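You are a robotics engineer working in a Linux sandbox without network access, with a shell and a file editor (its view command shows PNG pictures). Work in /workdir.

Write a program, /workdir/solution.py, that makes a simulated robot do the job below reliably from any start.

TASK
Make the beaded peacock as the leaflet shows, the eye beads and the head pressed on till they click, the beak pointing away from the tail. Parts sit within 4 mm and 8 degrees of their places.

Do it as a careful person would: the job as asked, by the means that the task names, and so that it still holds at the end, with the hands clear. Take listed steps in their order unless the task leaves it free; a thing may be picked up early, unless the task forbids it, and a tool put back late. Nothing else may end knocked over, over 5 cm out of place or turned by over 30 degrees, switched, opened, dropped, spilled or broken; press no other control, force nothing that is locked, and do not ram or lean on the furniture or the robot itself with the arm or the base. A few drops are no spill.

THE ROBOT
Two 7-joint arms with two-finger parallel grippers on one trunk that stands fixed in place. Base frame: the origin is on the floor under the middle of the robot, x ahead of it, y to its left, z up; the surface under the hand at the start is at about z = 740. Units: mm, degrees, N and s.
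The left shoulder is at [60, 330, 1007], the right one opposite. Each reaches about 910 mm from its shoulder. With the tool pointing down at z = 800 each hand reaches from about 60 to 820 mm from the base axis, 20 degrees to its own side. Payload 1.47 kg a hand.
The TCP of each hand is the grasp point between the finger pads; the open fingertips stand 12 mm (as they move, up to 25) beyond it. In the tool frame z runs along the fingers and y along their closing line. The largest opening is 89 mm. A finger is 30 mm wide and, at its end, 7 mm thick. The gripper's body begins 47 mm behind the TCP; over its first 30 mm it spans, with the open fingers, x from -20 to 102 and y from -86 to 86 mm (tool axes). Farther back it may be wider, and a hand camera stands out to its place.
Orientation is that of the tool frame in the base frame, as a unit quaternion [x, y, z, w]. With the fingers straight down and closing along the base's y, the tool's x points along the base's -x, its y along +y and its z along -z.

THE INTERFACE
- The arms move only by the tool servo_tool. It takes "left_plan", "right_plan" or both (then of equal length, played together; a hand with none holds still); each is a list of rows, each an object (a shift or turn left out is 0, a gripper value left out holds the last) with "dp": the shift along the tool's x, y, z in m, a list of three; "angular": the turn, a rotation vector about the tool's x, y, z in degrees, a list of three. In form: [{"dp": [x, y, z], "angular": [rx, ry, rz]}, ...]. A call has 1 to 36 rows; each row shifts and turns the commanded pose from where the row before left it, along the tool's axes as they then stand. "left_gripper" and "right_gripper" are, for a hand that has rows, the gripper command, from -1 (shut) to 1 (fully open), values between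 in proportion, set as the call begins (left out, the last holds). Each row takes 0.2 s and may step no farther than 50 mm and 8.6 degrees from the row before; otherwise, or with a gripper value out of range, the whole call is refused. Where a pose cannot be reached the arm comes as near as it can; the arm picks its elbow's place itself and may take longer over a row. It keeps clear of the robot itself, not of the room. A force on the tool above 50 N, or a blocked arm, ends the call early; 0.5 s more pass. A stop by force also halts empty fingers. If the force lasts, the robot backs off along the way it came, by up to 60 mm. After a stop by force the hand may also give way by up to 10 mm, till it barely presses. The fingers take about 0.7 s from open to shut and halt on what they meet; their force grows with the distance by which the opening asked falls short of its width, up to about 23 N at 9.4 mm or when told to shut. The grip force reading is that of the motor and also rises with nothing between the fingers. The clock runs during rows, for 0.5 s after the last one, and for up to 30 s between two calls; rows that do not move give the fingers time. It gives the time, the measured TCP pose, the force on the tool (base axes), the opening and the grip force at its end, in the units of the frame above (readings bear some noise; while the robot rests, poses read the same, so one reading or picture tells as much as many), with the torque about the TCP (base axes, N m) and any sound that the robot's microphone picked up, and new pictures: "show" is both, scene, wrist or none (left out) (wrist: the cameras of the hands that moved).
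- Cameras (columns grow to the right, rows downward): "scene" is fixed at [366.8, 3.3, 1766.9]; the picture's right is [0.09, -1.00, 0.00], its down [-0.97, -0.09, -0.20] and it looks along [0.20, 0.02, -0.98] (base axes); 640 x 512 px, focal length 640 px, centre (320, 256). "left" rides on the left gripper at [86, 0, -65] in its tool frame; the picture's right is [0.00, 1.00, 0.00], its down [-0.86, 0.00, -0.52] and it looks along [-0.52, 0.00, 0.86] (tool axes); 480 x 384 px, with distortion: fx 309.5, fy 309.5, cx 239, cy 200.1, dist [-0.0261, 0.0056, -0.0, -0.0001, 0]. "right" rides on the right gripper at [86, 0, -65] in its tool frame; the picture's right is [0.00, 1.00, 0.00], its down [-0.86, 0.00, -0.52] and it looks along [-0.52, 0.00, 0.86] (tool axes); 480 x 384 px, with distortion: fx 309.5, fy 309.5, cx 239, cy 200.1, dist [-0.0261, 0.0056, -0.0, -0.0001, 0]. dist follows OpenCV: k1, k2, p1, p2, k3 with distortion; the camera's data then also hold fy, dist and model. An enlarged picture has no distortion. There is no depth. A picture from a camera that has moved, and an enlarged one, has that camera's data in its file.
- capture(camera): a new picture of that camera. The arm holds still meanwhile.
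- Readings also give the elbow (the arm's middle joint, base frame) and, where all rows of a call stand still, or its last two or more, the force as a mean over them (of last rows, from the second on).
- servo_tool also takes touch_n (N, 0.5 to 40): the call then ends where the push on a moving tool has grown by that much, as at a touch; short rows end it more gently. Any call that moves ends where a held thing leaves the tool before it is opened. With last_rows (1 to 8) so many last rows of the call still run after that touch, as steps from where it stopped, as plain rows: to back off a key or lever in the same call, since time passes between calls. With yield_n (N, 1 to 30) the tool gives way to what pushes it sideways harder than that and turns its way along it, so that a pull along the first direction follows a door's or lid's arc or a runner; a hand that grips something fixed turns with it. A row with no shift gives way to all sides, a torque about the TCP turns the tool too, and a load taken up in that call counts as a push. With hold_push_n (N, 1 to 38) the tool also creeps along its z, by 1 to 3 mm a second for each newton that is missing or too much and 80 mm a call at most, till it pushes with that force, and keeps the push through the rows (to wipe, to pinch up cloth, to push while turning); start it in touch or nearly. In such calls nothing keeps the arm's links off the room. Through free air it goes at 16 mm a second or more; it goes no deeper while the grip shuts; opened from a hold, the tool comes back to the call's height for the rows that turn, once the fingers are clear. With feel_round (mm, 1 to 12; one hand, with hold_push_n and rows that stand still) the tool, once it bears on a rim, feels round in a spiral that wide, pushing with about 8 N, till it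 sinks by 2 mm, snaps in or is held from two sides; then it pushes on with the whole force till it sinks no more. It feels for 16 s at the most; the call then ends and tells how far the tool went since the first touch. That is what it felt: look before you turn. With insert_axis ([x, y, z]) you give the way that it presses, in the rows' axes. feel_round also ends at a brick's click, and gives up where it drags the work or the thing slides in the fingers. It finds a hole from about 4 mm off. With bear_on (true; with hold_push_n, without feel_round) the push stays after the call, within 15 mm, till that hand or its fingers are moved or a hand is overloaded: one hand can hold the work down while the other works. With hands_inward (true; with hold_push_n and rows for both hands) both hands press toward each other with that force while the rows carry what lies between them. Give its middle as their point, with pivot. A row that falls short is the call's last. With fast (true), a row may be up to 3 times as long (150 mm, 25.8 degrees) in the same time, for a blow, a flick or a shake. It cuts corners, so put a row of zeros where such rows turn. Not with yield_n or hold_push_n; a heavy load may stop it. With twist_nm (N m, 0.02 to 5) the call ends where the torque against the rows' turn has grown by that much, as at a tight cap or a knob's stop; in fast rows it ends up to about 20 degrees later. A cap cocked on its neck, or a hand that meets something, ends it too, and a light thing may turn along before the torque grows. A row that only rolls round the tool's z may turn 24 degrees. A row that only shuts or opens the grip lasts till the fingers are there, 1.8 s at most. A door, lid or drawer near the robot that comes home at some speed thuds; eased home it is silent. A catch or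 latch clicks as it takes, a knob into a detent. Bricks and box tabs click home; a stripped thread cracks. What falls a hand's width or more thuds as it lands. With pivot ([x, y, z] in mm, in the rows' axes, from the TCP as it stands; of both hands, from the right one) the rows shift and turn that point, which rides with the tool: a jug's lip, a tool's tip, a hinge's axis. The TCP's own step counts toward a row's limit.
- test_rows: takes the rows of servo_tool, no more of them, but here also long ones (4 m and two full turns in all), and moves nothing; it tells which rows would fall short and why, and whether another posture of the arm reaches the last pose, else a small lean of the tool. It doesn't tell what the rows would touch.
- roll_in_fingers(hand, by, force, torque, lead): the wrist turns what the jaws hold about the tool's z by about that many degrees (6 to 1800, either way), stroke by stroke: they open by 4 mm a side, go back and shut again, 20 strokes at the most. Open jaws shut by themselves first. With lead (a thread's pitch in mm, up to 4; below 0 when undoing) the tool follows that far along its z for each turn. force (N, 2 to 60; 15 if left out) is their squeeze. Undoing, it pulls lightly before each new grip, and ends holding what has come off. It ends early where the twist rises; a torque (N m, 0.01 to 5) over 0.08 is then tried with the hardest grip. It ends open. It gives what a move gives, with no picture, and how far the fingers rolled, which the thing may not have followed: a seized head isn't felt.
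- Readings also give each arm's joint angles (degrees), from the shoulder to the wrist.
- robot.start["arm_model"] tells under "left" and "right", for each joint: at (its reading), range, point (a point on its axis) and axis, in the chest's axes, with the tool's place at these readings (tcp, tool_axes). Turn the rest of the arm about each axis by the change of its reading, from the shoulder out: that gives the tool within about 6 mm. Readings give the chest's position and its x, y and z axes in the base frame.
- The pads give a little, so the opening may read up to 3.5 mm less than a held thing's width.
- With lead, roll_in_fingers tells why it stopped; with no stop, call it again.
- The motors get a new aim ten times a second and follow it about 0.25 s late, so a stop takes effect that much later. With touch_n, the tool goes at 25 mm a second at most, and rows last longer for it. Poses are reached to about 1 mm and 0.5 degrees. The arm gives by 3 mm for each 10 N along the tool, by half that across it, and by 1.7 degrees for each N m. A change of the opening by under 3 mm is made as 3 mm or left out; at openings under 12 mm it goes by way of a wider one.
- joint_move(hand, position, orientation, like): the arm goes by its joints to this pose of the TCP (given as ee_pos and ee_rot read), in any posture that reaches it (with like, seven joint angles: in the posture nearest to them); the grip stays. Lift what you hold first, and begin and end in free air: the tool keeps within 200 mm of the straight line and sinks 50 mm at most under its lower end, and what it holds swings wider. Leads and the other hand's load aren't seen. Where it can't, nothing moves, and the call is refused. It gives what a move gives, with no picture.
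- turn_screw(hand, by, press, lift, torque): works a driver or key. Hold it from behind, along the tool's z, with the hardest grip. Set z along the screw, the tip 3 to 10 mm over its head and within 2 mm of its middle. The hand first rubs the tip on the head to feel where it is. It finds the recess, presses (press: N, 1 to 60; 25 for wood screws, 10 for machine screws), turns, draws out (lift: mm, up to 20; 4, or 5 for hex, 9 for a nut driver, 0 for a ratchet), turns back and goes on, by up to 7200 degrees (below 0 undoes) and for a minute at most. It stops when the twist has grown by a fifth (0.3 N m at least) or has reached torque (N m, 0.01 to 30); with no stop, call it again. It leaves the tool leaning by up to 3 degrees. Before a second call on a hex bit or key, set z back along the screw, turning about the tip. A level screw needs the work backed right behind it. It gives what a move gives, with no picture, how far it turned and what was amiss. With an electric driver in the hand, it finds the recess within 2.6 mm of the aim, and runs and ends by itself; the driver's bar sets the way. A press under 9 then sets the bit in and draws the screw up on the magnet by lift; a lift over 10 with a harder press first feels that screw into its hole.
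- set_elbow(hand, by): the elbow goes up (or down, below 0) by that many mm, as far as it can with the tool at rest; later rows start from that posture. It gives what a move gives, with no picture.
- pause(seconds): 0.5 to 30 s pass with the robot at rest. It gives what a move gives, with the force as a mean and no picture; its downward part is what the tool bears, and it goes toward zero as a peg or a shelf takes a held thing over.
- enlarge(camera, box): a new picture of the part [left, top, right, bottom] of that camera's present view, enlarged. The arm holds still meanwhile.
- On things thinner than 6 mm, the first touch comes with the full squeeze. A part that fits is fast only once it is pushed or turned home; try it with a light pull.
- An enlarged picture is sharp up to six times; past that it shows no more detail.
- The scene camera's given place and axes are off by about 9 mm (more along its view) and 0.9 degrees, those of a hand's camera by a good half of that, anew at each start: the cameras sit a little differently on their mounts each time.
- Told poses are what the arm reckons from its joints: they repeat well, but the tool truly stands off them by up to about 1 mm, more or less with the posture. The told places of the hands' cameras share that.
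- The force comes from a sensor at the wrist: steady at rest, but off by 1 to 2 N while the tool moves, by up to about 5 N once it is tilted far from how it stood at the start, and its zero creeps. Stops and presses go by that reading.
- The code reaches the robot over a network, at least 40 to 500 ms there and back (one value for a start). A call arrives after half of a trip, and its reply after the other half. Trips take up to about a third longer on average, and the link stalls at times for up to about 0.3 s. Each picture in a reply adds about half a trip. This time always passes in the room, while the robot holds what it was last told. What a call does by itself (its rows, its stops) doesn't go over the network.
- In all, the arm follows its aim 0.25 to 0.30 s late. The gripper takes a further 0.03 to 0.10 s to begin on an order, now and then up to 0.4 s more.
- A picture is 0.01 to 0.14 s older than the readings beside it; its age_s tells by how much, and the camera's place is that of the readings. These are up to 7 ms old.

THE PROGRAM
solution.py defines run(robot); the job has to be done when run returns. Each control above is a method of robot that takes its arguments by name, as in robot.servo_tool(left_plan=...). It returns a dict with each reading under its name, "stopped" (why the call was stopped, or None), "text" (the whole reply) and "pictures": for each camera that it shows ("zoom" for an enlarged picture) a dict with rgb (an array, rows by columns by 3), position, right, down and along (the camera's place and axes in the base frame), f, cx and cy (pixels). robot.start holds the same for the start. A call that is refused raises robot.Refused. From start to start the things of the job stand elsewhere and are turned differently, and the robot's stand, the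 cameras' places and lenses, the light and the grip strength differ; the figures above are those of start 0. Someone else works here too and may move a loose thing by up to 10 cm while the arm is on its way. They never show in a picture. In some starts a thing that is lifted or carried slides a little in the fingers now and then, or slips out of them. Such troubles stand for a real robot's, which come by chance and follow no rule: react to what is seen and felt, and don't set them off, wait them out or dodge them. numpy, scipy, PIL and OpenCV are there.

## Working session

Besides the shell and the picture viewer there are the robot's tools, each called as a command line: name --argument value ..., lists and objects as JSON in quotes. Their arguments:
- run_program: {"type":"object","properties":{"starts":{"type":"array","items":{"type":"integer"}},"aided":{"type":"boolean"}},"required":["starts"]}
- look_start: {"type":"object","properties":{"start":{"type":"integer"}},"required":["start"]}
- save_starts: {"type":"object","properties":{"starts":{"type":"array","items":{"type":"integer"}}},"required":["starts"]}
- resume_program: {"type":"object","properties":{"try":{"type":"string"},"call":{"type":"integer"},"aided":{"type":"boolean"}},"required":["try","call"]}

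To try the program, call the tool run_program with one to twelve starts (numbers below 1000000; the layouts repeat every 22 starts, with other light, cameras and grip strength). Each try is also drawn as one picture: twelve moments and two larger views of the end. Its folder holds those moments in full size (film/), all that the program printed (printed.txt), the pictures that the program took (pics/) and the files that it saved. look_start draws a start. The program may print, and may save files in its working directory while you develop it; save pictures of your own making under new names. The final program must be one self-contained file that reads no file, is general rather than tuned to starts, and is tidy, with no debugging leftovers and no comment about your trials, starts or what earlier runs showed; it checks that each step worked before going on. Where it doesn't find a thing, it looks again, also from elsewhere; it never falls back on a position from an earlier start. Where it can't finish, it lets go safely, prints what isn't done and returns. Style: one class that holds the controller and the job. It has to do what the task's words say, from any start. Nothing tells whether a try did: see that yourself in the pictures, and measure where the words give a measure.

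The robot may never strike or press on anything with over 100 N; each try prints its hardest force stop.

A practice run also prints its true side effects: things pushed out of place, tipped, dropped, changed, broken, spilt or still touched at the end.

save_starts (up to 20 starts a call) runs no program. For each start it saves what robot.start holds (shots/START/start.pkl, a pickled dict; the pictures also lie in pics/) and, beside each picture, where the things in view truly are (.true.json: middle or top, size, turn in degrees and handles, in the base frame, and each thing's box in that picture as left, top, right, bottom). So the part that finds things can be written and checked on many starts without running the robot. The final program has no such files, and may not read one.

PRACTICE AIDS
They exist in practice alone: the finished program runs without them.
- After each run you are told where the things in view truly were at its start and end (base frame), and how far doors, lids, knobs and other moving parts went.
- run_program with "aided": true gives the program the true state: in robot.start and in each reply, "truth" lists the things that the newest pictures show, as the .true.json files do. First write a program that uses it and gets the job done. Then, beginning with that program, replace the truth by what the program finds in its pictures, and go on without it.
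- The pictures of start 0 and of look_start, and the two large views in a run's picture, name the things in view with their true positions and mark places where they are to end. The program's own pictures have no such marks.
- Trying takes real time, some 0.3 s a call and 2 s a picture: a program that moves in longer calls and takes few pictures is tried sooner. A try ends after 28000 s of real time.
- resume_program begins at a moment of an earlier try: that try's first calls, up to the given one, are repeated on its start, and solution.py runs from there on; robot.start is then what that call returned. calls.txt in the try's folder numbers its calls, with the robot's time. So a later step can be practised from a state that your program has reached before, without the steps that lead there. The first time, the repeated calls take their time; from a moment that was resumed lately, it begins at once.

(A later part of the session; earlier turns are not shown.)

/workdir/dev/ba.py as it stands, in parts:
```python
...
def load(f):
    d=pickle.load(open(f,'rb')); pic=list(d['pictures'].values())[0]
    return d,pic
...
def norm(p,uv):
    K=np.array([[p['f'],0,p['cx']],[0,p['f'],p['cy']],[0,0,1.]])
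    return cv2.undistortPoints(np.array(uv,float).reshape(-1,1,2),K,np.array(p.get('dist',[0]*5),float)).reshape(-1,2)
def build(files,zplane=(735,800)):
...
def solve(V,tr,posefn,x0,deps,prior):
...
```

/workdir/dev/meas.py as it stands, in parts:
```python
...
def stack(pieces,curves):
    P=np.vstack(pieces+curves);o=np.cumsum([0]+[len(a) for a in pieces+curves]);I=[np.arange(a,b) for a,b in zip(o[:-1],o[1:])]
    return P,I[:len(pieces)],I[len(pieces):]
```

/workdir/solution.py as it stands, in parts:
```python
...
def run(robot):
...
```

```bash
mkdir -p /workdir/src; cd /workdir
cat > src/a_base.py <<'E'
"""Assembles the beaded peacock. Units are mm, degrees and N, in the robot's base frame."""
from types import SimpleNamespace as Record

import cv2
import numpy as np
from scipy.spatial.transform import Rotation

X, Y, Z = np.eye(3)
HANDS = ("left", "right")
OTHER = {"left": "right", "right": "left"}
TABLE = 740.0

# A part's z runs from its foot, the end that goes on first, to its top. The head's x is its beak.
# Profiles are (height, radius) pairs, each of one convex piece.
SILK = [(-17, 5.8), (-12, 7.7), (-7, 8.8), (-2, 9.25), (2, 9.25), (7, 8.8), (12, 7.7), (17, 5.8)]
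PROFILES = {
    "quill": [[(-24, 5), (-23, 5.8), (-1, 5.8), (0, 5)], [(0, 2), (48, 2), (50, 1)],
              [(-50, 1), (-48, 2), (-24, 2)]],
    "navy": [SILK],
    "teal": [SILK],
    "eye": [[(-20.5, 7), (-14, 12), (-9, 13.6), (-4, 13.9), (0, 13.8), (4, 13), (9, 11.4), (14, 8.3),
             (17.5, 6), (20, 2)]],
    "body": [[(-21, 6), (-19, 10.9), (-16, 13.8), (-12, 16.3), (-7, 18.2), (-2.5, 18.9), (2.5, 18.9),
              (7, 18.2), (12, 16.3), (16, 13.8), (19, 10.9), (21, 6)]],
    "head": [[(-25, 8.7), (9, 6.4)]],
}
HEAD_BALL = ((1.9, 0, 15.6), 9.25)
HEAD_BEAK = ((10.9, 0, 14.8), 3.4, (22.8, 0, 12.6))
HEAD_CREST = ((-0.1, 0, 34.75), (-5.8, 0, 32.8), (-10.5, 0, 28.9))
FOOT = {kind: min(h for piece in pieces for h, _ in piece) for kind, pieces in PROFILES.items()}
# Where the fingers may close: heights on the part's axis, and depths behind the fingertips.
GRIP_HEIGHTS = {"quill": (26,), "navy": (0,), "teal": (0,), "eye": (-3,), "body": (0,), "head": (-8, 0)}
GRIP_DEPTHS = {"quill": (12, 6, 3), "navy": (12, 8, 5), "teal": (12, 8, 5), "eye": (15, 11, 8),
               "body": (16, 11), "head": (14, 9, 6)}

# The plinth's frame lies on the table under its middle, with y from the post toward the tail.
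SLAB = np.array([85.0, 58.0, 24.5])
HUB, HUB_RADIUS, HUB_HALF = np.array([0.0, 26.0, 37.0]), 40.0, 9.0
HOLE_ANGLES = (-44, -22, 0, 22, 44)
POST, POST_TOP, POST_SEAT = np.array([0.0, -24.0, 0.0]), 89.5, 35.0
QUILL_SEAT = 73.5
BOARD_HEIGHT = 9.0

CAMERA_PLACE = np.array([86.0, 0.0, -65.0])
CAMERA_AXES = np.array([[0, -0.8557, -0.5174], [1, 0, 0], [0, -0.5174, 0.8557]])


def unit(v):
    v = np.asarray(v, float)
    return v / np.maximum(np.linalg.norm(v, axis=-1, keepdims=True), 1e-9)


def length(v):
    return np.linalg.norm(v, axis=-1)


def turn(axis, degrees=1.0):
    """The rotation by `degrees` times the length of `axis`; both may be stacks."""
    vector = np.asarray(axis, float) * np.radians(degrees)[..., None]
    return Rotation.from_rotvec(vector.reshape(-1, 3)).as_matrix().reshape(vector.shape + (3,))


def turn_vector(R):
    """The rotation vectors of rotation matrices, in degrees."""
    return np.degrees(Rotation.from_matrix(R.reshape(-1, 3, 3)).as_rotvec()).reshape(R.shape[:-1])


def angle(a, b):
    return np.degrees(np.arccos(np.clip((unit(a) * unit(b)).sum(-1), -1, 1)))


def frame(z, x=X):
    """Axes with the given z, and with x as near to the given one as it can be."""
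    z = unit(z)
    x = np.asarray(x, float) + [1e-5, 2e-5, 3e-5]
    x = unit(x - z * (x * z).sum(-1, keepdims=True))
    return np.stack(np.broadcast_arrays(x, np.cross(z, x), z), -1)


def apply(R, v):
    return (R @ np.asarray(v, float)[..., None])[..., 0]


def ring(centre, axis, radius, count=32):
    t = np.linspace(0, 2 * np.pi, count, endpoint=False)
    return np.asarray(centre, float) + radius * np.c_[np.cos(t), np.sin(t)] @ frame(axis)[:, :2].T


def lathe(profile, count=32):
    return np.vstack([ring(h * Z, Z, r, count) for h, r in profile])


def ball(centre, radius, count=24):
    t = np.linspace(0, np.pi, count // 2 + 1)
    return centre + lathe(zip(radius * np.cos(t), radius * np.sin(t)), count)


def string(start, end, radius, step=4.0):
    """A row of balls (x, y, z, radius) from start to end."""
    points = np.linspace(start, end, int(length(np.subtract(end, start)) / step) + 2)
    return np.c_[points, np.full(len(points), radius)]


def filling(kind):
    """Balls that fill a part, in its own frame."""
    if kind == "quill":
        return np.vstack([string(-48 * Z, 48 * Z, 2, 3), string(-20 * Z, -4 * Z, 6, 3)])
    heights, radii = np.array(PROFILES[kind][0], float).T
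    fine = np.linspace(heights[0], heights[-1], 80)
    at = np.arange(heights[0] + 3, heights[-1] - 2, 3.0)
    inner = np.hypot(at[:, None] - fine, np.interp(fine, heights, radii)).min(1)
    ends = np.minimum(at - heights[0], heights[-1] - at) + 1.5
    balls = [np.c_[np.outer(at, Z), np.minimum(inner, ends)]]
    if kind == "head":
        balls += [np.r_[HEAD_BALL], string(HEAD_BEAK[0], HEAD_BEAK[2], 2.2, 3)]
        balls += [string(HEAD_BALL[0], tip, 2) for tip in HEAD_CREST]
    return np.vstack(balls)


FILLING = {kind: filling(kind) for kind in PROFILES}


def placed(balls, p, R):
    return np.concatenate([p[..., None, :] + balls[:, :3] @ np.swapaxes(R, -1, -2),
                           np.broadcast_to(balls[:, 3:], p.shape[:-1] + (len(balls), 1))], -1)


def fingertip(opening):
    """How far the fingertips stand beyond the TCP."""
    return 25.5 - 13 * (opening / 89) ** 3


def hand_boxes(opening):
    """The gripper as boxes (low corner, high corner) in the tool frame, mirrored in y."""
    t, w = fingertip(opening), opening / 2
    return np.array([
        [(-15.5, w, t - 40), (15.5, w + 7, t)],
        [(-9, w + 6, t - 46), (9, w + 13.5, t - 9)],
        [(-15, w + 2, -47), (15, w + 21, t - 39)],
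        [(-8, w + 15, -60), (8, w + 37, t - 51)],
        [(-9, 40, -92), (9, 55 + 0.78 * w, -34 - 0.54 * w)],
        [(-29, -54, -85), (29, 54, -44)],
        [(-40, -52, -185), (40, 52, -85)],
        [(-59, -20, -123), (-30, 20, -79)],
        [(70, -16, -102), (113, 16, -61)],
        [(30, -9, -128), (80, 9, -88)],
    ])


def box_gap(points, low, high):
    """The signed distance of points from a box."""
    beyond = np.maximum(low - points, points - high)
    return length(np.maximum(beyond, 0)) + np.minimum(beyond.max(-1), 0)


def corners(low, high):
    return np.array([[x, y, z] for x in (low[0], high[0]) for y in (low[1], high[1]) for z in (low[2], high[2])])


def hand_gap(points, opening):
    """The signed distance of points, given in the tool frame, from the gripper."""
    mirrored = np.concatenate([points[..., :1], abs(points[..., 1:2]), points[..., 2:]], -1)
    return np.min([box_gap(mirrored, low, high) for low, high in hand_boxes(opening).astype(points.dtype)], 0)
E
cat > src/c_arm.py <<'E'

    # ---------------------------------------------------------------- kinematics

    def forward(self, hand, q):
        """Tool poses, and the joints' points and axes, at a stack of joint angles."""
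        model = self.arms[hand]
        R, p = np.tile(np.eye(3), (len(q), 1, 1)), np.zeros((len(q), 3))
        points, axes = [], []
        for point, axis, step in zip(model.points, model.axes, np.radians(q - model.at).T):
            points.append(p + R @ point)
            axes.append(R @ axis)
            K = np.cross(np.eye(3), axis)
            R = R @ (np.eye(3) + np.sin(step)[:, None, None] * K + (1 - np.cos(step))[:, None, None] * (K @ K))
            p = points[-1] - R @ point
        return p + R @ model.tcp, R @ model.tool, np.stack(points, 1), np.stack(axes, 1)

    def inverse(self, hand, p, R, seed=None):
        """Joint angles for a stack of poses, elbow up unless seeded, and the strain of each (inf: no reach)."""
        model = self.arms[hand]
        q = self.first_guess(hand, p, R) if seed is None else np.array(np.broadcast_to(seed, (len(p), 7)), float)
        rest = q * ([1, 1, 0, 1, 0.6, 1, 0.9] if seed is None else 1)
        pull = np.array([0, 0, 0.3, 0, 0.1, 0, 0.1])
        for step in range(30):
            at, axes_now, points, axes = self.forward(hand, q)
            error = np.c_[(p - at) / 200, np.radians(turn_vector(R @ axes_now.transpose(0, 2, 1)))]
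            J = np.concatenate([np.cross(axes, at[:, None] - points) / 200, axes], 2)
            drift = np.radians(rest - q) * pull * (step < 22)
            damped = J.transpose(0, 2, 1) @ J + 0.004 * np.eye(6)
            change = drift + apply(J, np.linalg.solve(damped, (error - (drift[:, None] @ J)[:, 0])[..., None])[..., 0])
            q += np.degrees(change / np.maximum(1, abs(change).max(1, keepdims=True) / 0.5))
            q = np.clip(q, model.low, model.high)
        room = np.minimum(q - model.low, model.high - q)
        strain = (np.maximum(0, 1 - room / 25) ** 2).sum(1) * 2 + (q[:, 2] / 90) ** 2 + (q[:, 4] / 150) ** 2
        return q, np.where(length(error) < 0.004, strain, np.inf)

    def first_guess(self, hand, p, R):
        """An upright elbow, with the wrist's three joints aimed at the orientations R."""
        model = self.arms[hand]
        out = p - 240 * R[:, :, 2] - model.points[0]
        far = np.clip(length(out) - 40, 220, 620)
        spread = np.degrees(np.arccos((far ** 2 - 298 ** 2 - 351 ** 2) / (2 * 298 * 351)))
        q = np.zeros((len(p), 7))
        q[:, 0] = np.degrees(np.arctan2(out[:, 1], out[:, 0])) * np.sign(model.axes[0, 2])
        q[:, 1] = angle(out, Z) - 0.55 * spread - 10
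        q[:, 3] = spread + 23
        for joint in (5, 6):
            _, now, _, axes = self.forward(hand, q)
            a, b = (M[:, :, 2 if joint == 5 else 0] for M in (now, R))
            axis = axes[:, joint]
            q[:, joint] = np.degrees(np.arctan2((np.cross(a, b) * axis).sum(1),
                                                (a * b).sum(1) - (a * axis).sum(1) * (b * axis).sum(1)))
        return np.clip(q, model.low, model.high)

    def arm_balls(self, hand, q):
        """Balls round the upper arm, the forearm and the wrist."""
        p, R, points, _ = self.forward(hand, q)
        knuckle = p - 247 * R[:, :, 2]
        centres = [np.linspace(points[:, 0], points[:, 2], 4)[1:], np.linspace(points[:, 3], points[:, 5], 7),
                   [(points[:, 5] + knuckle) / 2, knuckle, p - 200 * R[:, :, 2]]]
        centres = np.concatenate(centres).transpose(1, 0, 2)
        return np.concatenate([centres, np.broadcast_to(np.r_[[70] * 10, 60, 58, 52][:, None], (len(q), 13, 1))], 2)

    # ---------------------------------------------------------------- obstacles

    def obstacles(self, without=()):
        """Everything on the table, as balls and as boxes (p, R, low corner, high corner)."""
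        balls = [placed(FILLING[part.kind], part.p, part.R) for part in self.parts
                 if part.state != "held" and not any(part is other for other in without)]
        boxes = [(TABLE * Z, np.eye(3), np.array([-3e3, -3e3, -500]), np.array([3e3, 3e3, 0]))]
        blocks = [(board.p, board.R, *block) for board in self.boards for block in board.blocks]
        balls += [board.pegs for board in self.boards]
        if self.plinth:
            p, R = self.plinth.p, self.plinth.R
            blocks.append((p, R, SLAB * [-1, -1, 0], SLAB))
            hub = [HUB + turn(Y, a) @ Z * r + y * Y for r, step in ((35, 8), (20, 30))
                   for a in range(-104, 105, step) for y in (-4.5, 4.5)]
            fixed = [np.c_[hub, np.full(len(hub), 5.5)], string(POST + 25 * Z, POST + (POST_TOP - 2) * Z, 2, 3),
                     np.r_[POST + 24 * Z, 12]]
            balls.append(placed(np.vstack(fixed), p, R))
        for p, R, low, high in blocks:
            top = corners(low, high)[[1, 3, 7, 5, 1]]
            balls.append(placed(np.vstack([string(a, b, 0, 6) for a, b in zip(top, top[1:])]), p, R))
        boxes += blocks
        boxes.append((np.array([self.leaflet, 0, TABLE]), turn(Y, 28), np.array([0, -700, -50]),
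                      np.array([300, 700, 400])))
        return Record(balls=np.vstack(balls + [np.zeros((0, 4))]), boxes=boxes)

    @staticmethod
    def ball_clearance(world, balls):
        """The least gap between each set of a stack of balls and the world."""
        centres, radii = balls[..., :3], balls[..., 3]
        gap = np.min([box_gap((centres - p) @ R, low, high) for p, R, low, high in world.boxes], 0)
        flat = centres.reshape(-1, 3)
        near = world.balls[box_gap(world.balls[:, :3], flat.min(0), flat.max(0)) < radii.max() + world.balls[:, 3] + 40]
        if len(near):
            squares = (flat ** 2).sum(1)[:, None] + (near[:, :3] ** 2).sum(1) - 2 * flat @ near[:, :3].T
            gap = np.minimum(gap, (np.sqrt(np.maximum(squares, 0)) - near[:, 3]).min(1).reshape(gap.shape))
        return (gap - radii).min(-1)

    @staticmethod
    def clearance(world, p, R, opening):
        """The least gap between the gripper and the world, at a stack of poses."""
        points = np.vstack([corners(low, high) for low, high in hand_boxes(opening)])
        points = p[:, None] + np.vstack([points, points * [1, -1, 1]]) @ R.transpose(0, 2, 1)
        gap = np.min([box_gap((points - at) @ axes, low, high).min(1) for at, axes, low, high in world.boxes], 0)
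        local = (world.balls[:, :3] @ R - (p[:, None] @ R)).astype(np.float32)
        pose, index = np.nonzero(box_gap(local, np.float32([-60, -92, -185]), np.float32([115, 92, 26]))
                                 < world.balls[:, 3] + 30)
        np.minimum.at(gap, pose, hand_gap(local[pose, index], opening) - world.balls[index, 3])
        return np.minimum(gap, 30)

    def path_clearance(self, world, p, R, opening, shifts):
        """The least clearance over shifted copies of the poses; a blocked pose is not followed further."""
        gap = np.full(len(p), 30.0)
        for shift in shifts:
            free = gap > 0
            if free.any():
                gap[free] = np.minimum(gap[free], self.clearance(world, (p + shift)[free], R[free], opening))
        return gap
E
```

```text
(no output)
```

```bash
cd /workdir; cat >> src/a_base.py <<'E'


def pieces_of(kind):
    """The convex pieces of a part, as clouds of surface points."""
    pieces = [lathe(profile, 16 if kind == "quill" else 32) for profile in PROFILES[kind]]
    if kind == "head":
        root, radius, tip = HEAD_BEAK
        along = np.subtract(tip, root)
        pieces += [ball(*HEAD_BALL), np.vstack([ring(root, along, radius, 12), ring(tip, along, 0.4, 12)])]
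        pieces += [ball(centre, 2.0, 12) for centre in HEAD_CREST]
    return pieces


def grasp_table(kind):
    """All ways to hold a part: the tool's pose (p, R) in the part's frame, the width and a cost.

    Grasps of one family differ only by a turn about the axis of a round part."""
    skin = [lathe(zip(np.linspace(piece[0][0], piece[-1][0], 50), np.interp(
        np.linspace(piece[0][0], piece[-1][0], 50), *np.array(piece, float).T)), 24) for piece in PROFILES[kind]]
    skin = np.vstack(skin + pieces_of(kind))
    rolls = np.arange(0, 360, 15)
    rows = []
    for height in GRIP_HEIGHTS[kind]:
        for rank, depth in enumerate(GRIP_DEPTHS[kind]):
            for slant in range(-120, 121, 15):
                for group in (rolls[:, None] if kind == "head" else [rolls]):
                    R = turn(Z, group) @ turn(Y, 180.0 + slant)
                    x, y, z = ((skin - height * Z) @ R[0]).T
                    pad = (abs(x) < 15.5) & (z < depth) & (z > depth - 40)
                    width = np.ptp(y[pad])
                    behind = (abs(x) < 16) & (z <= depth - 40)
                    if (abs(y[pad].max() + y[pad].min()) > 1 or width > (5 if kind == "quill" else 99)
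                            or (abs(y[behind]) > width / 2 + 2).any() or (z < depth - 66).any()):
                        continue
                    p = height * Z - R[:, :, 2] * (fingertip(width) - depth)
                    cost = 0.7 * rank ** 1.5 + 0.6 * (abs(slant) > 100) + 0.2 * (abs(slant) < 10)
                    rows.append((p, R, np.full(len(p), len(rows)), np.full(len(p), width), np.full(len(p), cost)))
    p, R, family, width, cost = (np.concatenate(column) for column in zip(*rows))
    return Record(p=p, R=R, family=family, width=width, cost=cost, opening=width.max() + 10)
E
cat > src/d_plan.py <<'E'

    # ---------------------------------------------------------------- planning

    def holding_costs(self, hand, world, grasps, p, R, way):
        """For each grasp, the cost of bringing a part along `way` to or from (p, R), and the joint angles
        at the far end of that way."""
        at, axes = p + grasps.p @ R.T, R @ grasps.R
        cost, angles = np.full(len(at), np.inf), np.zeros((len(at), 7))
        index = np.flatnonzero(axes[:, 2, 2] < 0.1)
        gap = self.path_clearance(world, at[index], axes[index], grasps.opening,
                                  np.linspace(0 * way, way, int(length(way) / 18) + 2))
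        index, gap = index[gap > 1], gap[gap > 1]
        gap = np.minimum(gap, self.path_clearance(world, at[index], axes[index], grasps.opening,
                                                  [-d * axes[index, :, 2] for d in (18, 40)]))
        index, gap = index[gap > 1], gap[gap > 1]
        if not len(index):
            return cost, angles
        far, far_strain = self.inverse(hand, at[index] + way, axes[index])
        near, near_strain = self.inverse(hand, at[index], axes[index], far)
        arm_gap = np.minimum(*(self.ball_clearance(world, self.arm_balls(hand, q)) for q in (far, near)))
        cost[index] = (np.maximum(far_strain, near_strain) + 3 * np.maximum(0, 1 - (gap - 1) / 5) ** 2
                       + (30 - gap) / 40 + np.maximum(0, angle(axes[index, :, 2], -Z) / 30 - 2)
                       + np.where((arm_gap > 0) & (abs(far - near).max(1) < 50), 0, np.inf))
        angles[index] = far
        return cost, angles

    def picking_costs(self, hand, part):
        cost, angles = self.holding_costs(hand, self.obstacles(), self.grasps[part.kind], part.p, part.R, LIFT * Z)
        return cost + self.grasps[part.kind].cost, angles

    def placing_costs(self, hand, part, site):
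        """For each grasp, the cost of the best way to put the part at the site with it."""
        grasps = self.grasps[part.kind]
        world = self.obstacles([part])
        world.balls = np.vstack([world.balls, placed(FILLING[part.kind], site.p, site.R)])
        cost = self.holding_costs(hand, world, grasps, site.p, site.R, site.way)[0]
        best = np.full(grasps.family[-1] + 1, np.inf)
        np.minimum.at(best, grasps.family, cost)
        return best[grasps.family]
E
cat > dev/offline.py <<'E'
import sys,json,glob,pickle,time
import numpy as np
exec(open('src/a_base.py').read())
LIFT=50.
exec("class P:\n"+open('src/c_arm.py').read()+open('src/d_plan.py').read())
np.set_printoptions(precision=1,suppress=True,linewidth=200)
GR={k:grasp_table(k) for k in PROFILES}
def arms(start):
    out={}
    for h in HANDS:
        m=start['arm_model'][h];c=np.array(start['chest position']);A=np.array(start['chest axes']).T
        lo,hi=np.array(m['range']).T
        out[h]=Record(at=np.array(m['at']),points=c+np.array(m['point'])@A.T,axes=unit(np.array(m['axis'])@A.T),tcp=c+A@m['tcp'],tool=frame(A@np.array(m['tool_axes'][2]),A@np.array(m['tool_axes'][0])),
            low=np.maximum(lo+4,[-120,-100,-150,36,-150,-80,-171]),high=np.minimum(hi-4,[120,110,150,172,150,125,171]))
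    return out
def world(i):
    s=P();s.arms=arms(pickle.load(open(f'shots/{i}/start.pkl','rb')));s.grasps=GR
    T={}
    for f in glob.glob(f'shots/{i}/pics/*.true.json'):
        for t in json.load(open(f))['things']: T[(t['name'],tuple(t['centre']))]=t
    s.parts=[];s.boards=[]
    for t in T.values():
        k=[k for k in ('quill','navy','teal','eye','body','plinth') if k in t['name']][0]
        c=np.array(t['centre'],float)
        if k=='plinth': s.plinth=Record(p=np.r_[c[:2],740],R=turn(Z,float(t['yaw'])));continue
        a=turn(Z,t['yaw']+90.)@turn(Y,float(t['tilt']))@Z
        s.parts.append(Record(kind=k,p=c,R=frame(a,Z if t['tilt']>30 else X),state='loose'))
    q=np.mean([p.p for p in s.parts if p.kind=='quill'],0)
    s.boards=[Record(p=np.r_[q[0]-52,q[1],740],R=np.eye(3),blocks=[(np.array([-83,-108,0]),np.array([83,108,9])),(np.array([39,-100,0]),np.array([65,100,27]))],pegs=np.zeros((0,4)))]
    s.leaflet=max(790,max(p.p[0] for p in s.parts)+35)
    return s
def sites(s,kind,k):
    p,R=s.plinth.p,s.plinth.R
    if kind in('body','head'):
        return Record(p=p+R@(POST+Z*(56 if kind=='body' else 102)),R=R@frame(Z,-Y),way=Z*(80 if kind=='body' else 40))
    u=turn(Y,float(HOLE_ANGLES[k]))@Z;r={'quill':73.5,'navy':90.5,'teal':90.5,'eye':128}[kind]
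    return Record(p=p+R@(HUB+u*r),R=R@frame(u,Y),way=R@u*{'quill':45,'navy':75,'teal':75,'eye':45}[kind])
if __name__=='__main__':
    print({k:(len(g.p),g.family[-1]+1,g.opening) for k,g in GR.items()})
    for i in range(22):
        s=world(i);t0=time.time();out=[]
        s.parts+= [Record(kind='eye',p=np.array([600,-450,753.8]),R=frame(X,Z),state='loose'),Record(kind='head',p=np.array([500,-450,749.]),R=frame(X,Y+0.5*Z),state='loose')]
        for kind,ks in (('quill',(0,4,1,3,2)),('navy',(0,4,2)),('teal',(1,3)),('eye',(0,4,1,3,2)),('body',(0,)),('head',(0,))):
            o=kind[0]+':'
            for k in ks:
                site=sites(s,kind,k);L=[p for p in s.parts if p.kind==kind and p.state=='loose']
                if not L: continue
                pc={h:s.placing_costs(h,L[0],site) for h in HANDS}
                h='left' if kind in('quill','navy','teal') else 'right'
                for p in L:
                    if not hasattr(p,'c'): p.c=s.picking_costs(h,p)[0]
                c=[(p.c+pc[h]).min() for p in L];j=int(np.argmin(c));L[j].state='set';L[j].p,L[j].R=site.p,site.R
                o+=' %.1f'%c[j] if c[j]<6 else ' [%.1f pick %.1f L%.1f R%.1f]'%(c[j],L[j].c.min(),pc['left'].min(),pc['right'].min())
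            out.append(o)
        print(i,' | '.join(out),'%.0fs'%(time.time()-t0),flush=True)
E
timeout 570 python3 dev/offline.py
```

```text
{'quill': (1224, np.int64(51), np.float64(13.999999999200018)), 'navy': (1224, np.int64(51), np.float64(28.499999996300076)), 'teal': (1224, np.int64(51), np.float64(28.499999996300076)), 'eye': (1224, np.int64(51), np.float64(37.799999994440114)), 'body': (816, np.int64(34), np.float64(47.799999992440156)), 'head': (1104, np.int64(1104), np.float64(32.272873342898535))}
0 q: 1.6 1.5 1.5 1.5 1.5 | n: [6.3 pick 0.9 L0.8 R0.8] 2.0 2.5 | t: 3.5 1.7 | e: 1.8 2.0 3.8 [inf pick inf L0.7 R0.7] [inf pick inf L0.7 R0.7] | b: 2.3 | h: [inf pick 4.5 L0.6 R0.6] 40s
1 q: 1.5 1.6 1.5 1.5 1.5 | n: 2.0 [7.2 pick 2.5 L1.7 R0.7] 1.7 | t: 1.7 [inf pick 3.7 L0.8 R0.7] | e: 1.6 1.6 1.9 4.4 [inf pick 2.8 L0.7 R0.7] | b: 2.4 | h: [inf pick 4.5 L0.6 R0.6] 40s
2 q: 1.5 1.5 1.5 1.5 1.5 | n: 2.3 1.8 1.7 | t: 1.6 1.7 | e: 1.5 2.1 3.7 4.7 [inf pick 2.7 L0.7 R0.7] | b: 1.5 | h: [inf pick 4.5 L0.6 R0.6] 43s
3 q: 1.5 1.6 1.5 1.5 1.5 | n: 1.5 [6.3 pick 0.9 L0.7 R1.3] 1.8 | t: 1.7 4.8 | e: 1.5 2.0 4.4 4.2 [inf pick 2.8 L0.7 R0.7] | b: 2.4 | h: [inf pick 4.5 L0.6 R0.6] 40s
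4 q: 1.5 1.6 1.5 1.5 1.5 | n: 1.8 5.5 2.1 | t: 2.4 3.6 | e: 1.6 3.0 4.4 [8.5 pick 4.9 L0.7 R0.7] [inf pick 4.7 L0.7 R0.7] | b: 2.4 | h: [inf pick 4.5 L0.6 R0.6] 42s
5 q: 1.5 1.5 1.5 1.5 1.5 | n: 1.9 5.9 2.6 | t: 1.7 3.0 | e: 1.5 1.5 4.2 5.1 [inf pick 2.9 L0.7 R0.7] | b: 2.8 | h: [inf pick 4.5 L0.6 R0.6] 42s
6 q: 1.5 1.6 1.5 1.5 1.5 | n: 1.9 [8.1 pick 4.8 L2.6 R0.7] 2.2 | t: 1.7 [inf pick 3.4 L0.8 R0.7] | e: 2.0 1.5 4.4 5.2 [inf pick inf L0.7 R0.7] | b: 2.3 | h: [inf pick 4.5 Linf R0.6] 40s
7 q: 1.6 1.5 1.5 1.5 1.5 | n: [6.8 pick 2.4 L1.3 R0.8] 2.1 [7.0 pick 4.5 L0.7 R0.7] | t: 3.5 1.7 | e: 1.6 3.0 4.4 5.7 [inf pick 2.8 L0.7 R0.7] | b: 2.6 | h: [inf pick 4.5 L0.6 R0.6] 41s
8 q: 2.4 1.5 1.5 1.5 1.5 | n: [inf pick 0.9 Linf R2.6] 2.6 4.2 | t: 4.8 1.7 | e: 1.5 2.2 3.9 [9.5 pick 5.4 L0.7 R0.7] [inf pick inf L0.7 R0.7] | b: [inf pick 0.9 L0.8 Rinf] | h: [inf pick 4.5 L0.6 Rinf] 39s
9 q: 2.6 1.5 1.6 1.5 1.5 | n: [inf pick 3.4 Linf R1.2] 2.2 [inf pick 3.7 L0.7 R0.7] | t: 4.7 [inf pick 6.1 L0.7 R0.7] | e: 1.5 2.1 3.8 4.5 [inf pick 4.5 L0.7 R0.7] | b: 3.5 | h: [inf pick 4.5 L0.6 R0.7] 39s
10 q: 1.5 1.6 1.5 1.5 1.5 | n: 1.8 3.9 [inf pick 3.4 L0.7 R0.7] | t: 1.7 [inf pick inf L0.7 R0.7] | e: 1.6 1.8 3.8 4.3 [inf pick 2.8 L0.7 R0.7] | b: 2.4 | h: [inf pick 4.5 L0.6 R0.6] 39s
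11 q: 1.5 1.5 1.5 1.5 1.5 | n: 4.7 2.1 3.1 | t: 2.2 3.2 | e: 1.6 1.5 3.9 4.9 [inf pick 2.7 L0.7 R0.7] | b: [inf pick 1.0 L0.8 Rinf] | h: [inf pick 4.5 L0.6 R0.6] 40s
12 q: 1.5 2.4 1.5 1.5 1.5 | n: 2.1 [inf pick 2.0 Linf R4.0] 2.2 | t: 1.7 5.1 | e: 2.0 1.5 2.4 4.2 [inf pick inf L0.7 R0.7] | b: 2.4 | h: [inf pick 4.5 Linf R0.6] 40s
13 q: 1.5 1.5 1.5 1.5 1.5 | n: 1.8 2.0 1.7 | t: 1.7 2.8 | e: 3.8 3.0 4.8 4.3 [inf pick 2.7 L0.7 R0.7] | b: 1.5 | h: [inf pick 4.5 L0.6 R0.6] 40s
```

```bash
cd /workdir; cat > /tmp/a.py <<'E'
import sys; sys.path.insert(0,'dev')
from offline import *
s=world(0);rng=np.random.default_rng(0)
for h in HANDS:
    m=s.arms[h];q=rng.uniform([-70,-30,-40,45,-130,-70,-160],[70,80,40,160,130,115,160],(20000,7))
    p,R,_,_=s.forward(h,q);k=(p[:,2]>750)&(p[:,2]<1000)&(p[:,0]>400)&(R[:,2,2]<0.1)&(abs(p[:,1])<500);q,p,R=q[k],p[k],R[k]
    t=time.time();q2,st=s.inverse(h,p,R);print(len(q),np.isfinite(st).mean(),time.time()-t,np.percentile(st[np.isfinite(st)],[50,90]))
    b=np.flatnonzero(~np.isfinite(st))[:8];print(np.c_[q[b],q2[b],s.first_guess(h,p[b],R[b])].round())
import cProfile
cProfile.run("s.picking_costs('right',s.parts[-1])",sort='tottime',filename='/tmp/prof')
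import pstats;pstats.Stats('/tmp/prof').sort_stats('tottime').print_stats(6)
E
python3 /tmp/a.py
```

```text
1833 0.9110747408619749 0.16703462600708008 [0.2 0.9]
[[  32.   30.   35.  139. -129.   89. -149.   75.   54.   -5.  124.   61.  -80.   53.   69.   36.    0.  138.    0.  -77.   43.]
 [  13.    7.   -9.  147.  -71.   45. -133.   30.    8.  -26.  148.  -69.   43.  171.   12.   18.    0.  147.    0.   15.  171.]
 [  69.   56.   -1.   94.   98.  -54.   67.  120.   74.  -65.  122.   27.    9.  171.   62.   39.    0.  116.    0.   -3.  168.]
 [   1.   53.   33.  100.   95.   60.  -66.   27.   80.   -7.   59.  -67.  -80.  128.   26.   55.    0.   97.    0.  -66.   93.]
 [   9.   73.   -9.   64.   98.   96. -145.    2.  110.   -1.   36.  -91.  -80.   81.    5.   79.    0.   58.    0.  -80.    2.]
 [  -7.   58.   27.  133.  -67.  -65.   51.   15.   53.    7.  131.  -61.  -80.   60.   24.   36.    0.  144.    0.  -79.   41.]
 [ -50.   33.   22.  143.   94.   71.  -49.  -35.   61.    4.  129.  -85.  -80.  116.  -28.   44.    0.  144.    0.  -59.   82.]
 [  45.   62.   -7.   70.  -86.   88.  -53.   42.  109.   -1.   36.   93.  -80.   92.   41.   72.    0.   58.    0.  -80.  171.]]
1819 0.9158878504672897 0.16204428672790527 [0.2 0.9]
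[[  19.    9.   -7.  141. -103.   74.   63.   16.   38.   -0.  126.   78.  -80. -102.   13.   21.    0.  141.    0.  -53.  -38.]
 [  57.   41.   23.  108.   88.  -56.  142.  120.   51.  -68.  134.   11.    1. -113.   69.   25.    0.  126.    0.   -2. -135.]
 [ -17.   49.   29.  143.  119.   74.   57.   -9.   78.   21.  131.  -64.  -80. -139.   20.   55.    0.  144.    0.  -80. -114.]
 [  51.   27.   30.  113. -104.   94.  144.   82.   54.   -5.   83.   89.  -80.  -35.   77.   33.    0.  111.    0.  -50.    2.]
 [  23.    1.  -16.  154.  -65.   -6.   12.   16.   -1.    7.  160.   12.   -8.  -51.   20.    2.    0.  154.    0.   -5.  -42.]
 [ -13.   54.   30.   71.   59.   46.  158.  -33.   76.   72.   75.    0.   32. -171.    2.   59.    0.   59.    0.   18. -154.]
 [  30.   41.  -11.  157. -113.   95.   64.   47.   82.  -21.  145.   77.  -80.  -86.    9.   57.    0.  157.    0.  -80. -155.]
 [  34.  -17.   13.  159.  100.  -15.  -28.   13.  -27.   14.  172.   -2.   -7.   60.   29.  -17.    0.  164.    0.   -6.   56.]]
Fri Jan  1 13:13:51 2027    /tmp/prof

         61986 function calls in 0.202 seconds

   Ordered by: internal time
   List reduced from 157 to 6 due to restriction <6>

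   ncalls  tottime  percall  cumtime  percall filename:lineno(function)
      632    0.099    0.000    0.099    0.000 {method 'reduce' of 'numpy.ufunc' objects}
      108    0.026    0.000    0.126    0.001 <string>:150(box_gap)
        6    0.022    0.004    0.151    0.025 <string>:101(clearance)
       64    0.012    0.000    0.030    0.000 <string>:5(forward)
```

```bash
cd /workdir; python3 - <<'E'
import re
s=open('src/a_base.py').read()
s=s.replace('''    beyond = np.maximum(low - points, points - high)
    return length(np.maximum(beyond, 0)) + np.minimum(beyond.max(-1), 0)
''','''    x, y, z = (np.maximum(low[i] - points[..., i], points[..., i] - high[i]) for i in range(3))
    outside = np.sqrt(np.maximum(x, 0) ** 2 + np.maximum(y, 0) ** 2 + np.maximum(z, 0) ** 2)
    return outside + np.minimum(np.maximum(np.maximum(x, y), z), 0)
''')
open('src/a_base.py','w').write(s)
s=open('src/c_arm.py').read()
a=s.index('    def inverse(');b=s.index('    def arm_balls')
s=s[:a]+'''    def inverse(self, hand, p, R, seed=None):
        """Joint angles for a stack of poses, elbow up unless seeded, and the strain of each (inf: no reach)."""
        if seed is not None:
            return self.converge(hand, p, R, np.array(np.broadcast_to(seed, (len(p), 7)), float), 0)
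        guesses = self.first_guesses(hand, p, R)
        q, strain = self.converge(hand, np.tile(p, (3, 1)), np.tile(R, (3, 1, 1)), guesses, 1)
        best = strain.reshape(3, -1).argmin(0) * len(p) + np.arange(len(p))
        return q[best], strain[best]

    def converge(self, hand, p, R, q, easing):
        """Damped least squares from q; `easing` lets the spare joint drift toward an upright elbow."""
        model = self.arms[hand]
        pull = easing * np.array([0, 0, 0.3, 0, 0.08, 0, 0.03])
        for step in range(30 if easing else 12):
            at, axes_now, points, axes = self.forward(hand, q)
            error = np.c_[(p - at) / 200, np.radians(turn_vector(R @ axes_now.transpose(0, 2, 1)))]
            J = np.concatenate([np.cross(axes, at[:, None] - points) / 200, axes], 2)
            drift = -np.radians(q) * pull * (step < 22)
            damped = J.transpose(0, 2, 1) @ J + 0.002 * np.eye(6)
            change = drift + (J @ np.linalg.solve(damped, (error - (drift[:, None] @ J)[:, 0])[..., None]))[..., 0]
            q = q + np.degrees(change / np.maximum(1, abs(change).max(1, keepdims=True) / 0.5))
            q = np.clip(q, model.low, model.high)
        room = np.minimum(q - model.low, model.high - q)
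        strain = (np.maximum(0, 1 - room / 20) ** 2).sum(1) * 2 + (q[:, 2] / 90) ** 2 + (q[:, 4] / 170) ** 2
        return q, np.where(length(error) < 0.004, strain, np.inf)

    def first_guesses(self, hand, p, R):
        """Three stacks of joint angles near the poses: the wrist unrolled, and rolled either way."""
        model = self.arms[hand]
        out = p - 240 * R[:, :, 2] - model.points[0]
        far = np.clip(length(out) - 40, 220, 620)
        bend = np.degrees(np.arccos((far ** 2 - 298 ** 2 - 351 ** 2) / (2 * 298 * 351)))
        q = np.zeros((len(p), 7))
        q[:, 0] = np.degrees(np.arctan2(out[:, 1], out[:, 0])) * np.sign(model.axes[0, 2])
        q[:, 1] = angle(out, Z) - 0.55 * bend - 10
        q[:, 3] = bend + 23
        axes = self.forward(hand, q)[3]
        roll = angle_about(axes[:, 4], axes[:, 5], np.cross(axes[:, 4], R[:, :, 2]))
        q, R = np.tile(q, (3, 1)), np.tile(R, (3, 1, 1))
        q[len(p):, 4] = np.r_[roll, roll - 180 * np.sign(roll)]
        for joint, column in ((5, 2), (6, 0)):
            _, now, _, axes = self.forward(hand, q)
            q[:, joint] = angle_about(axes[:, joint], now[:, :, column], R[:, :, column])
        return np.clip(q, model.low, model.high)

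'''+s[b:]
open('src/c_arm.py','w').write(s)
s=open('src/a_base.py').read()
s=s.replace('''def frame(z''','''def angle_about(axis, a, b):
    """The signed angle from a to b, seen along a unit axis."""
    return np.degrees(np.arctan2((np.cross(a, b) * axis).sum(-1),
                                 (a * b).sum(-1) - (a * axis).sum(-1) * (b * axis).sum(-1)))


def frame(z''')
open('src/a_base.py','w').write(s)
E
sed -i 's/,s.first_guess(h,p\[b\],R\[b\])//' /tmp/a.py; python3 /tmp/a.py | head -28
```

```text
1833 0.9989088925259137 0.5238239765167236 [0.1 0.4]
[[  44.  -20.  -40.  142.  -37.   43. -160.  -27.  -18.   29.  144.   -5.   35.  171.]
 [ -53.   38.   37.  112. -126.  -64.   -7.  -21.    3.    2.  135.   71.   79. -171.]]
1819 0.9989004947773502 0.5190389156341553 [0.1 0.4]
[[ 69.  50. -18. 116. 116. -63.  -3.  52.  19.  -6. 137. -76.  72. 171.]
 [ 59.  61. -10. 132.  84. -67.  11.  43.  60.   3. 131.  78. -80.   9.]]
Fri Jan  1 13:14:17 2027    /tmp/prof

         45510 function calls in 0.103 seconds

   Ordered by: internal time
   List reduced from 159 to 6 due to restriction <6>

   ncalls  tottime  percall  cumtime  percall filename:lineno(function)
        6    0.031    0.005    0.052    0.009 <string>:109(clearance)
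       47    0.014    0.000    0.029    0.001 <string>:5(forward)
      108    0.009    0.000    0.017    0.000 <string>:156(box_gap)
      432    0.008    0.000    0.008    0.000 <string>:158(<genexpr>)
        2    0.005    0.002    0.043    0.022 <string>:27(converge)
```

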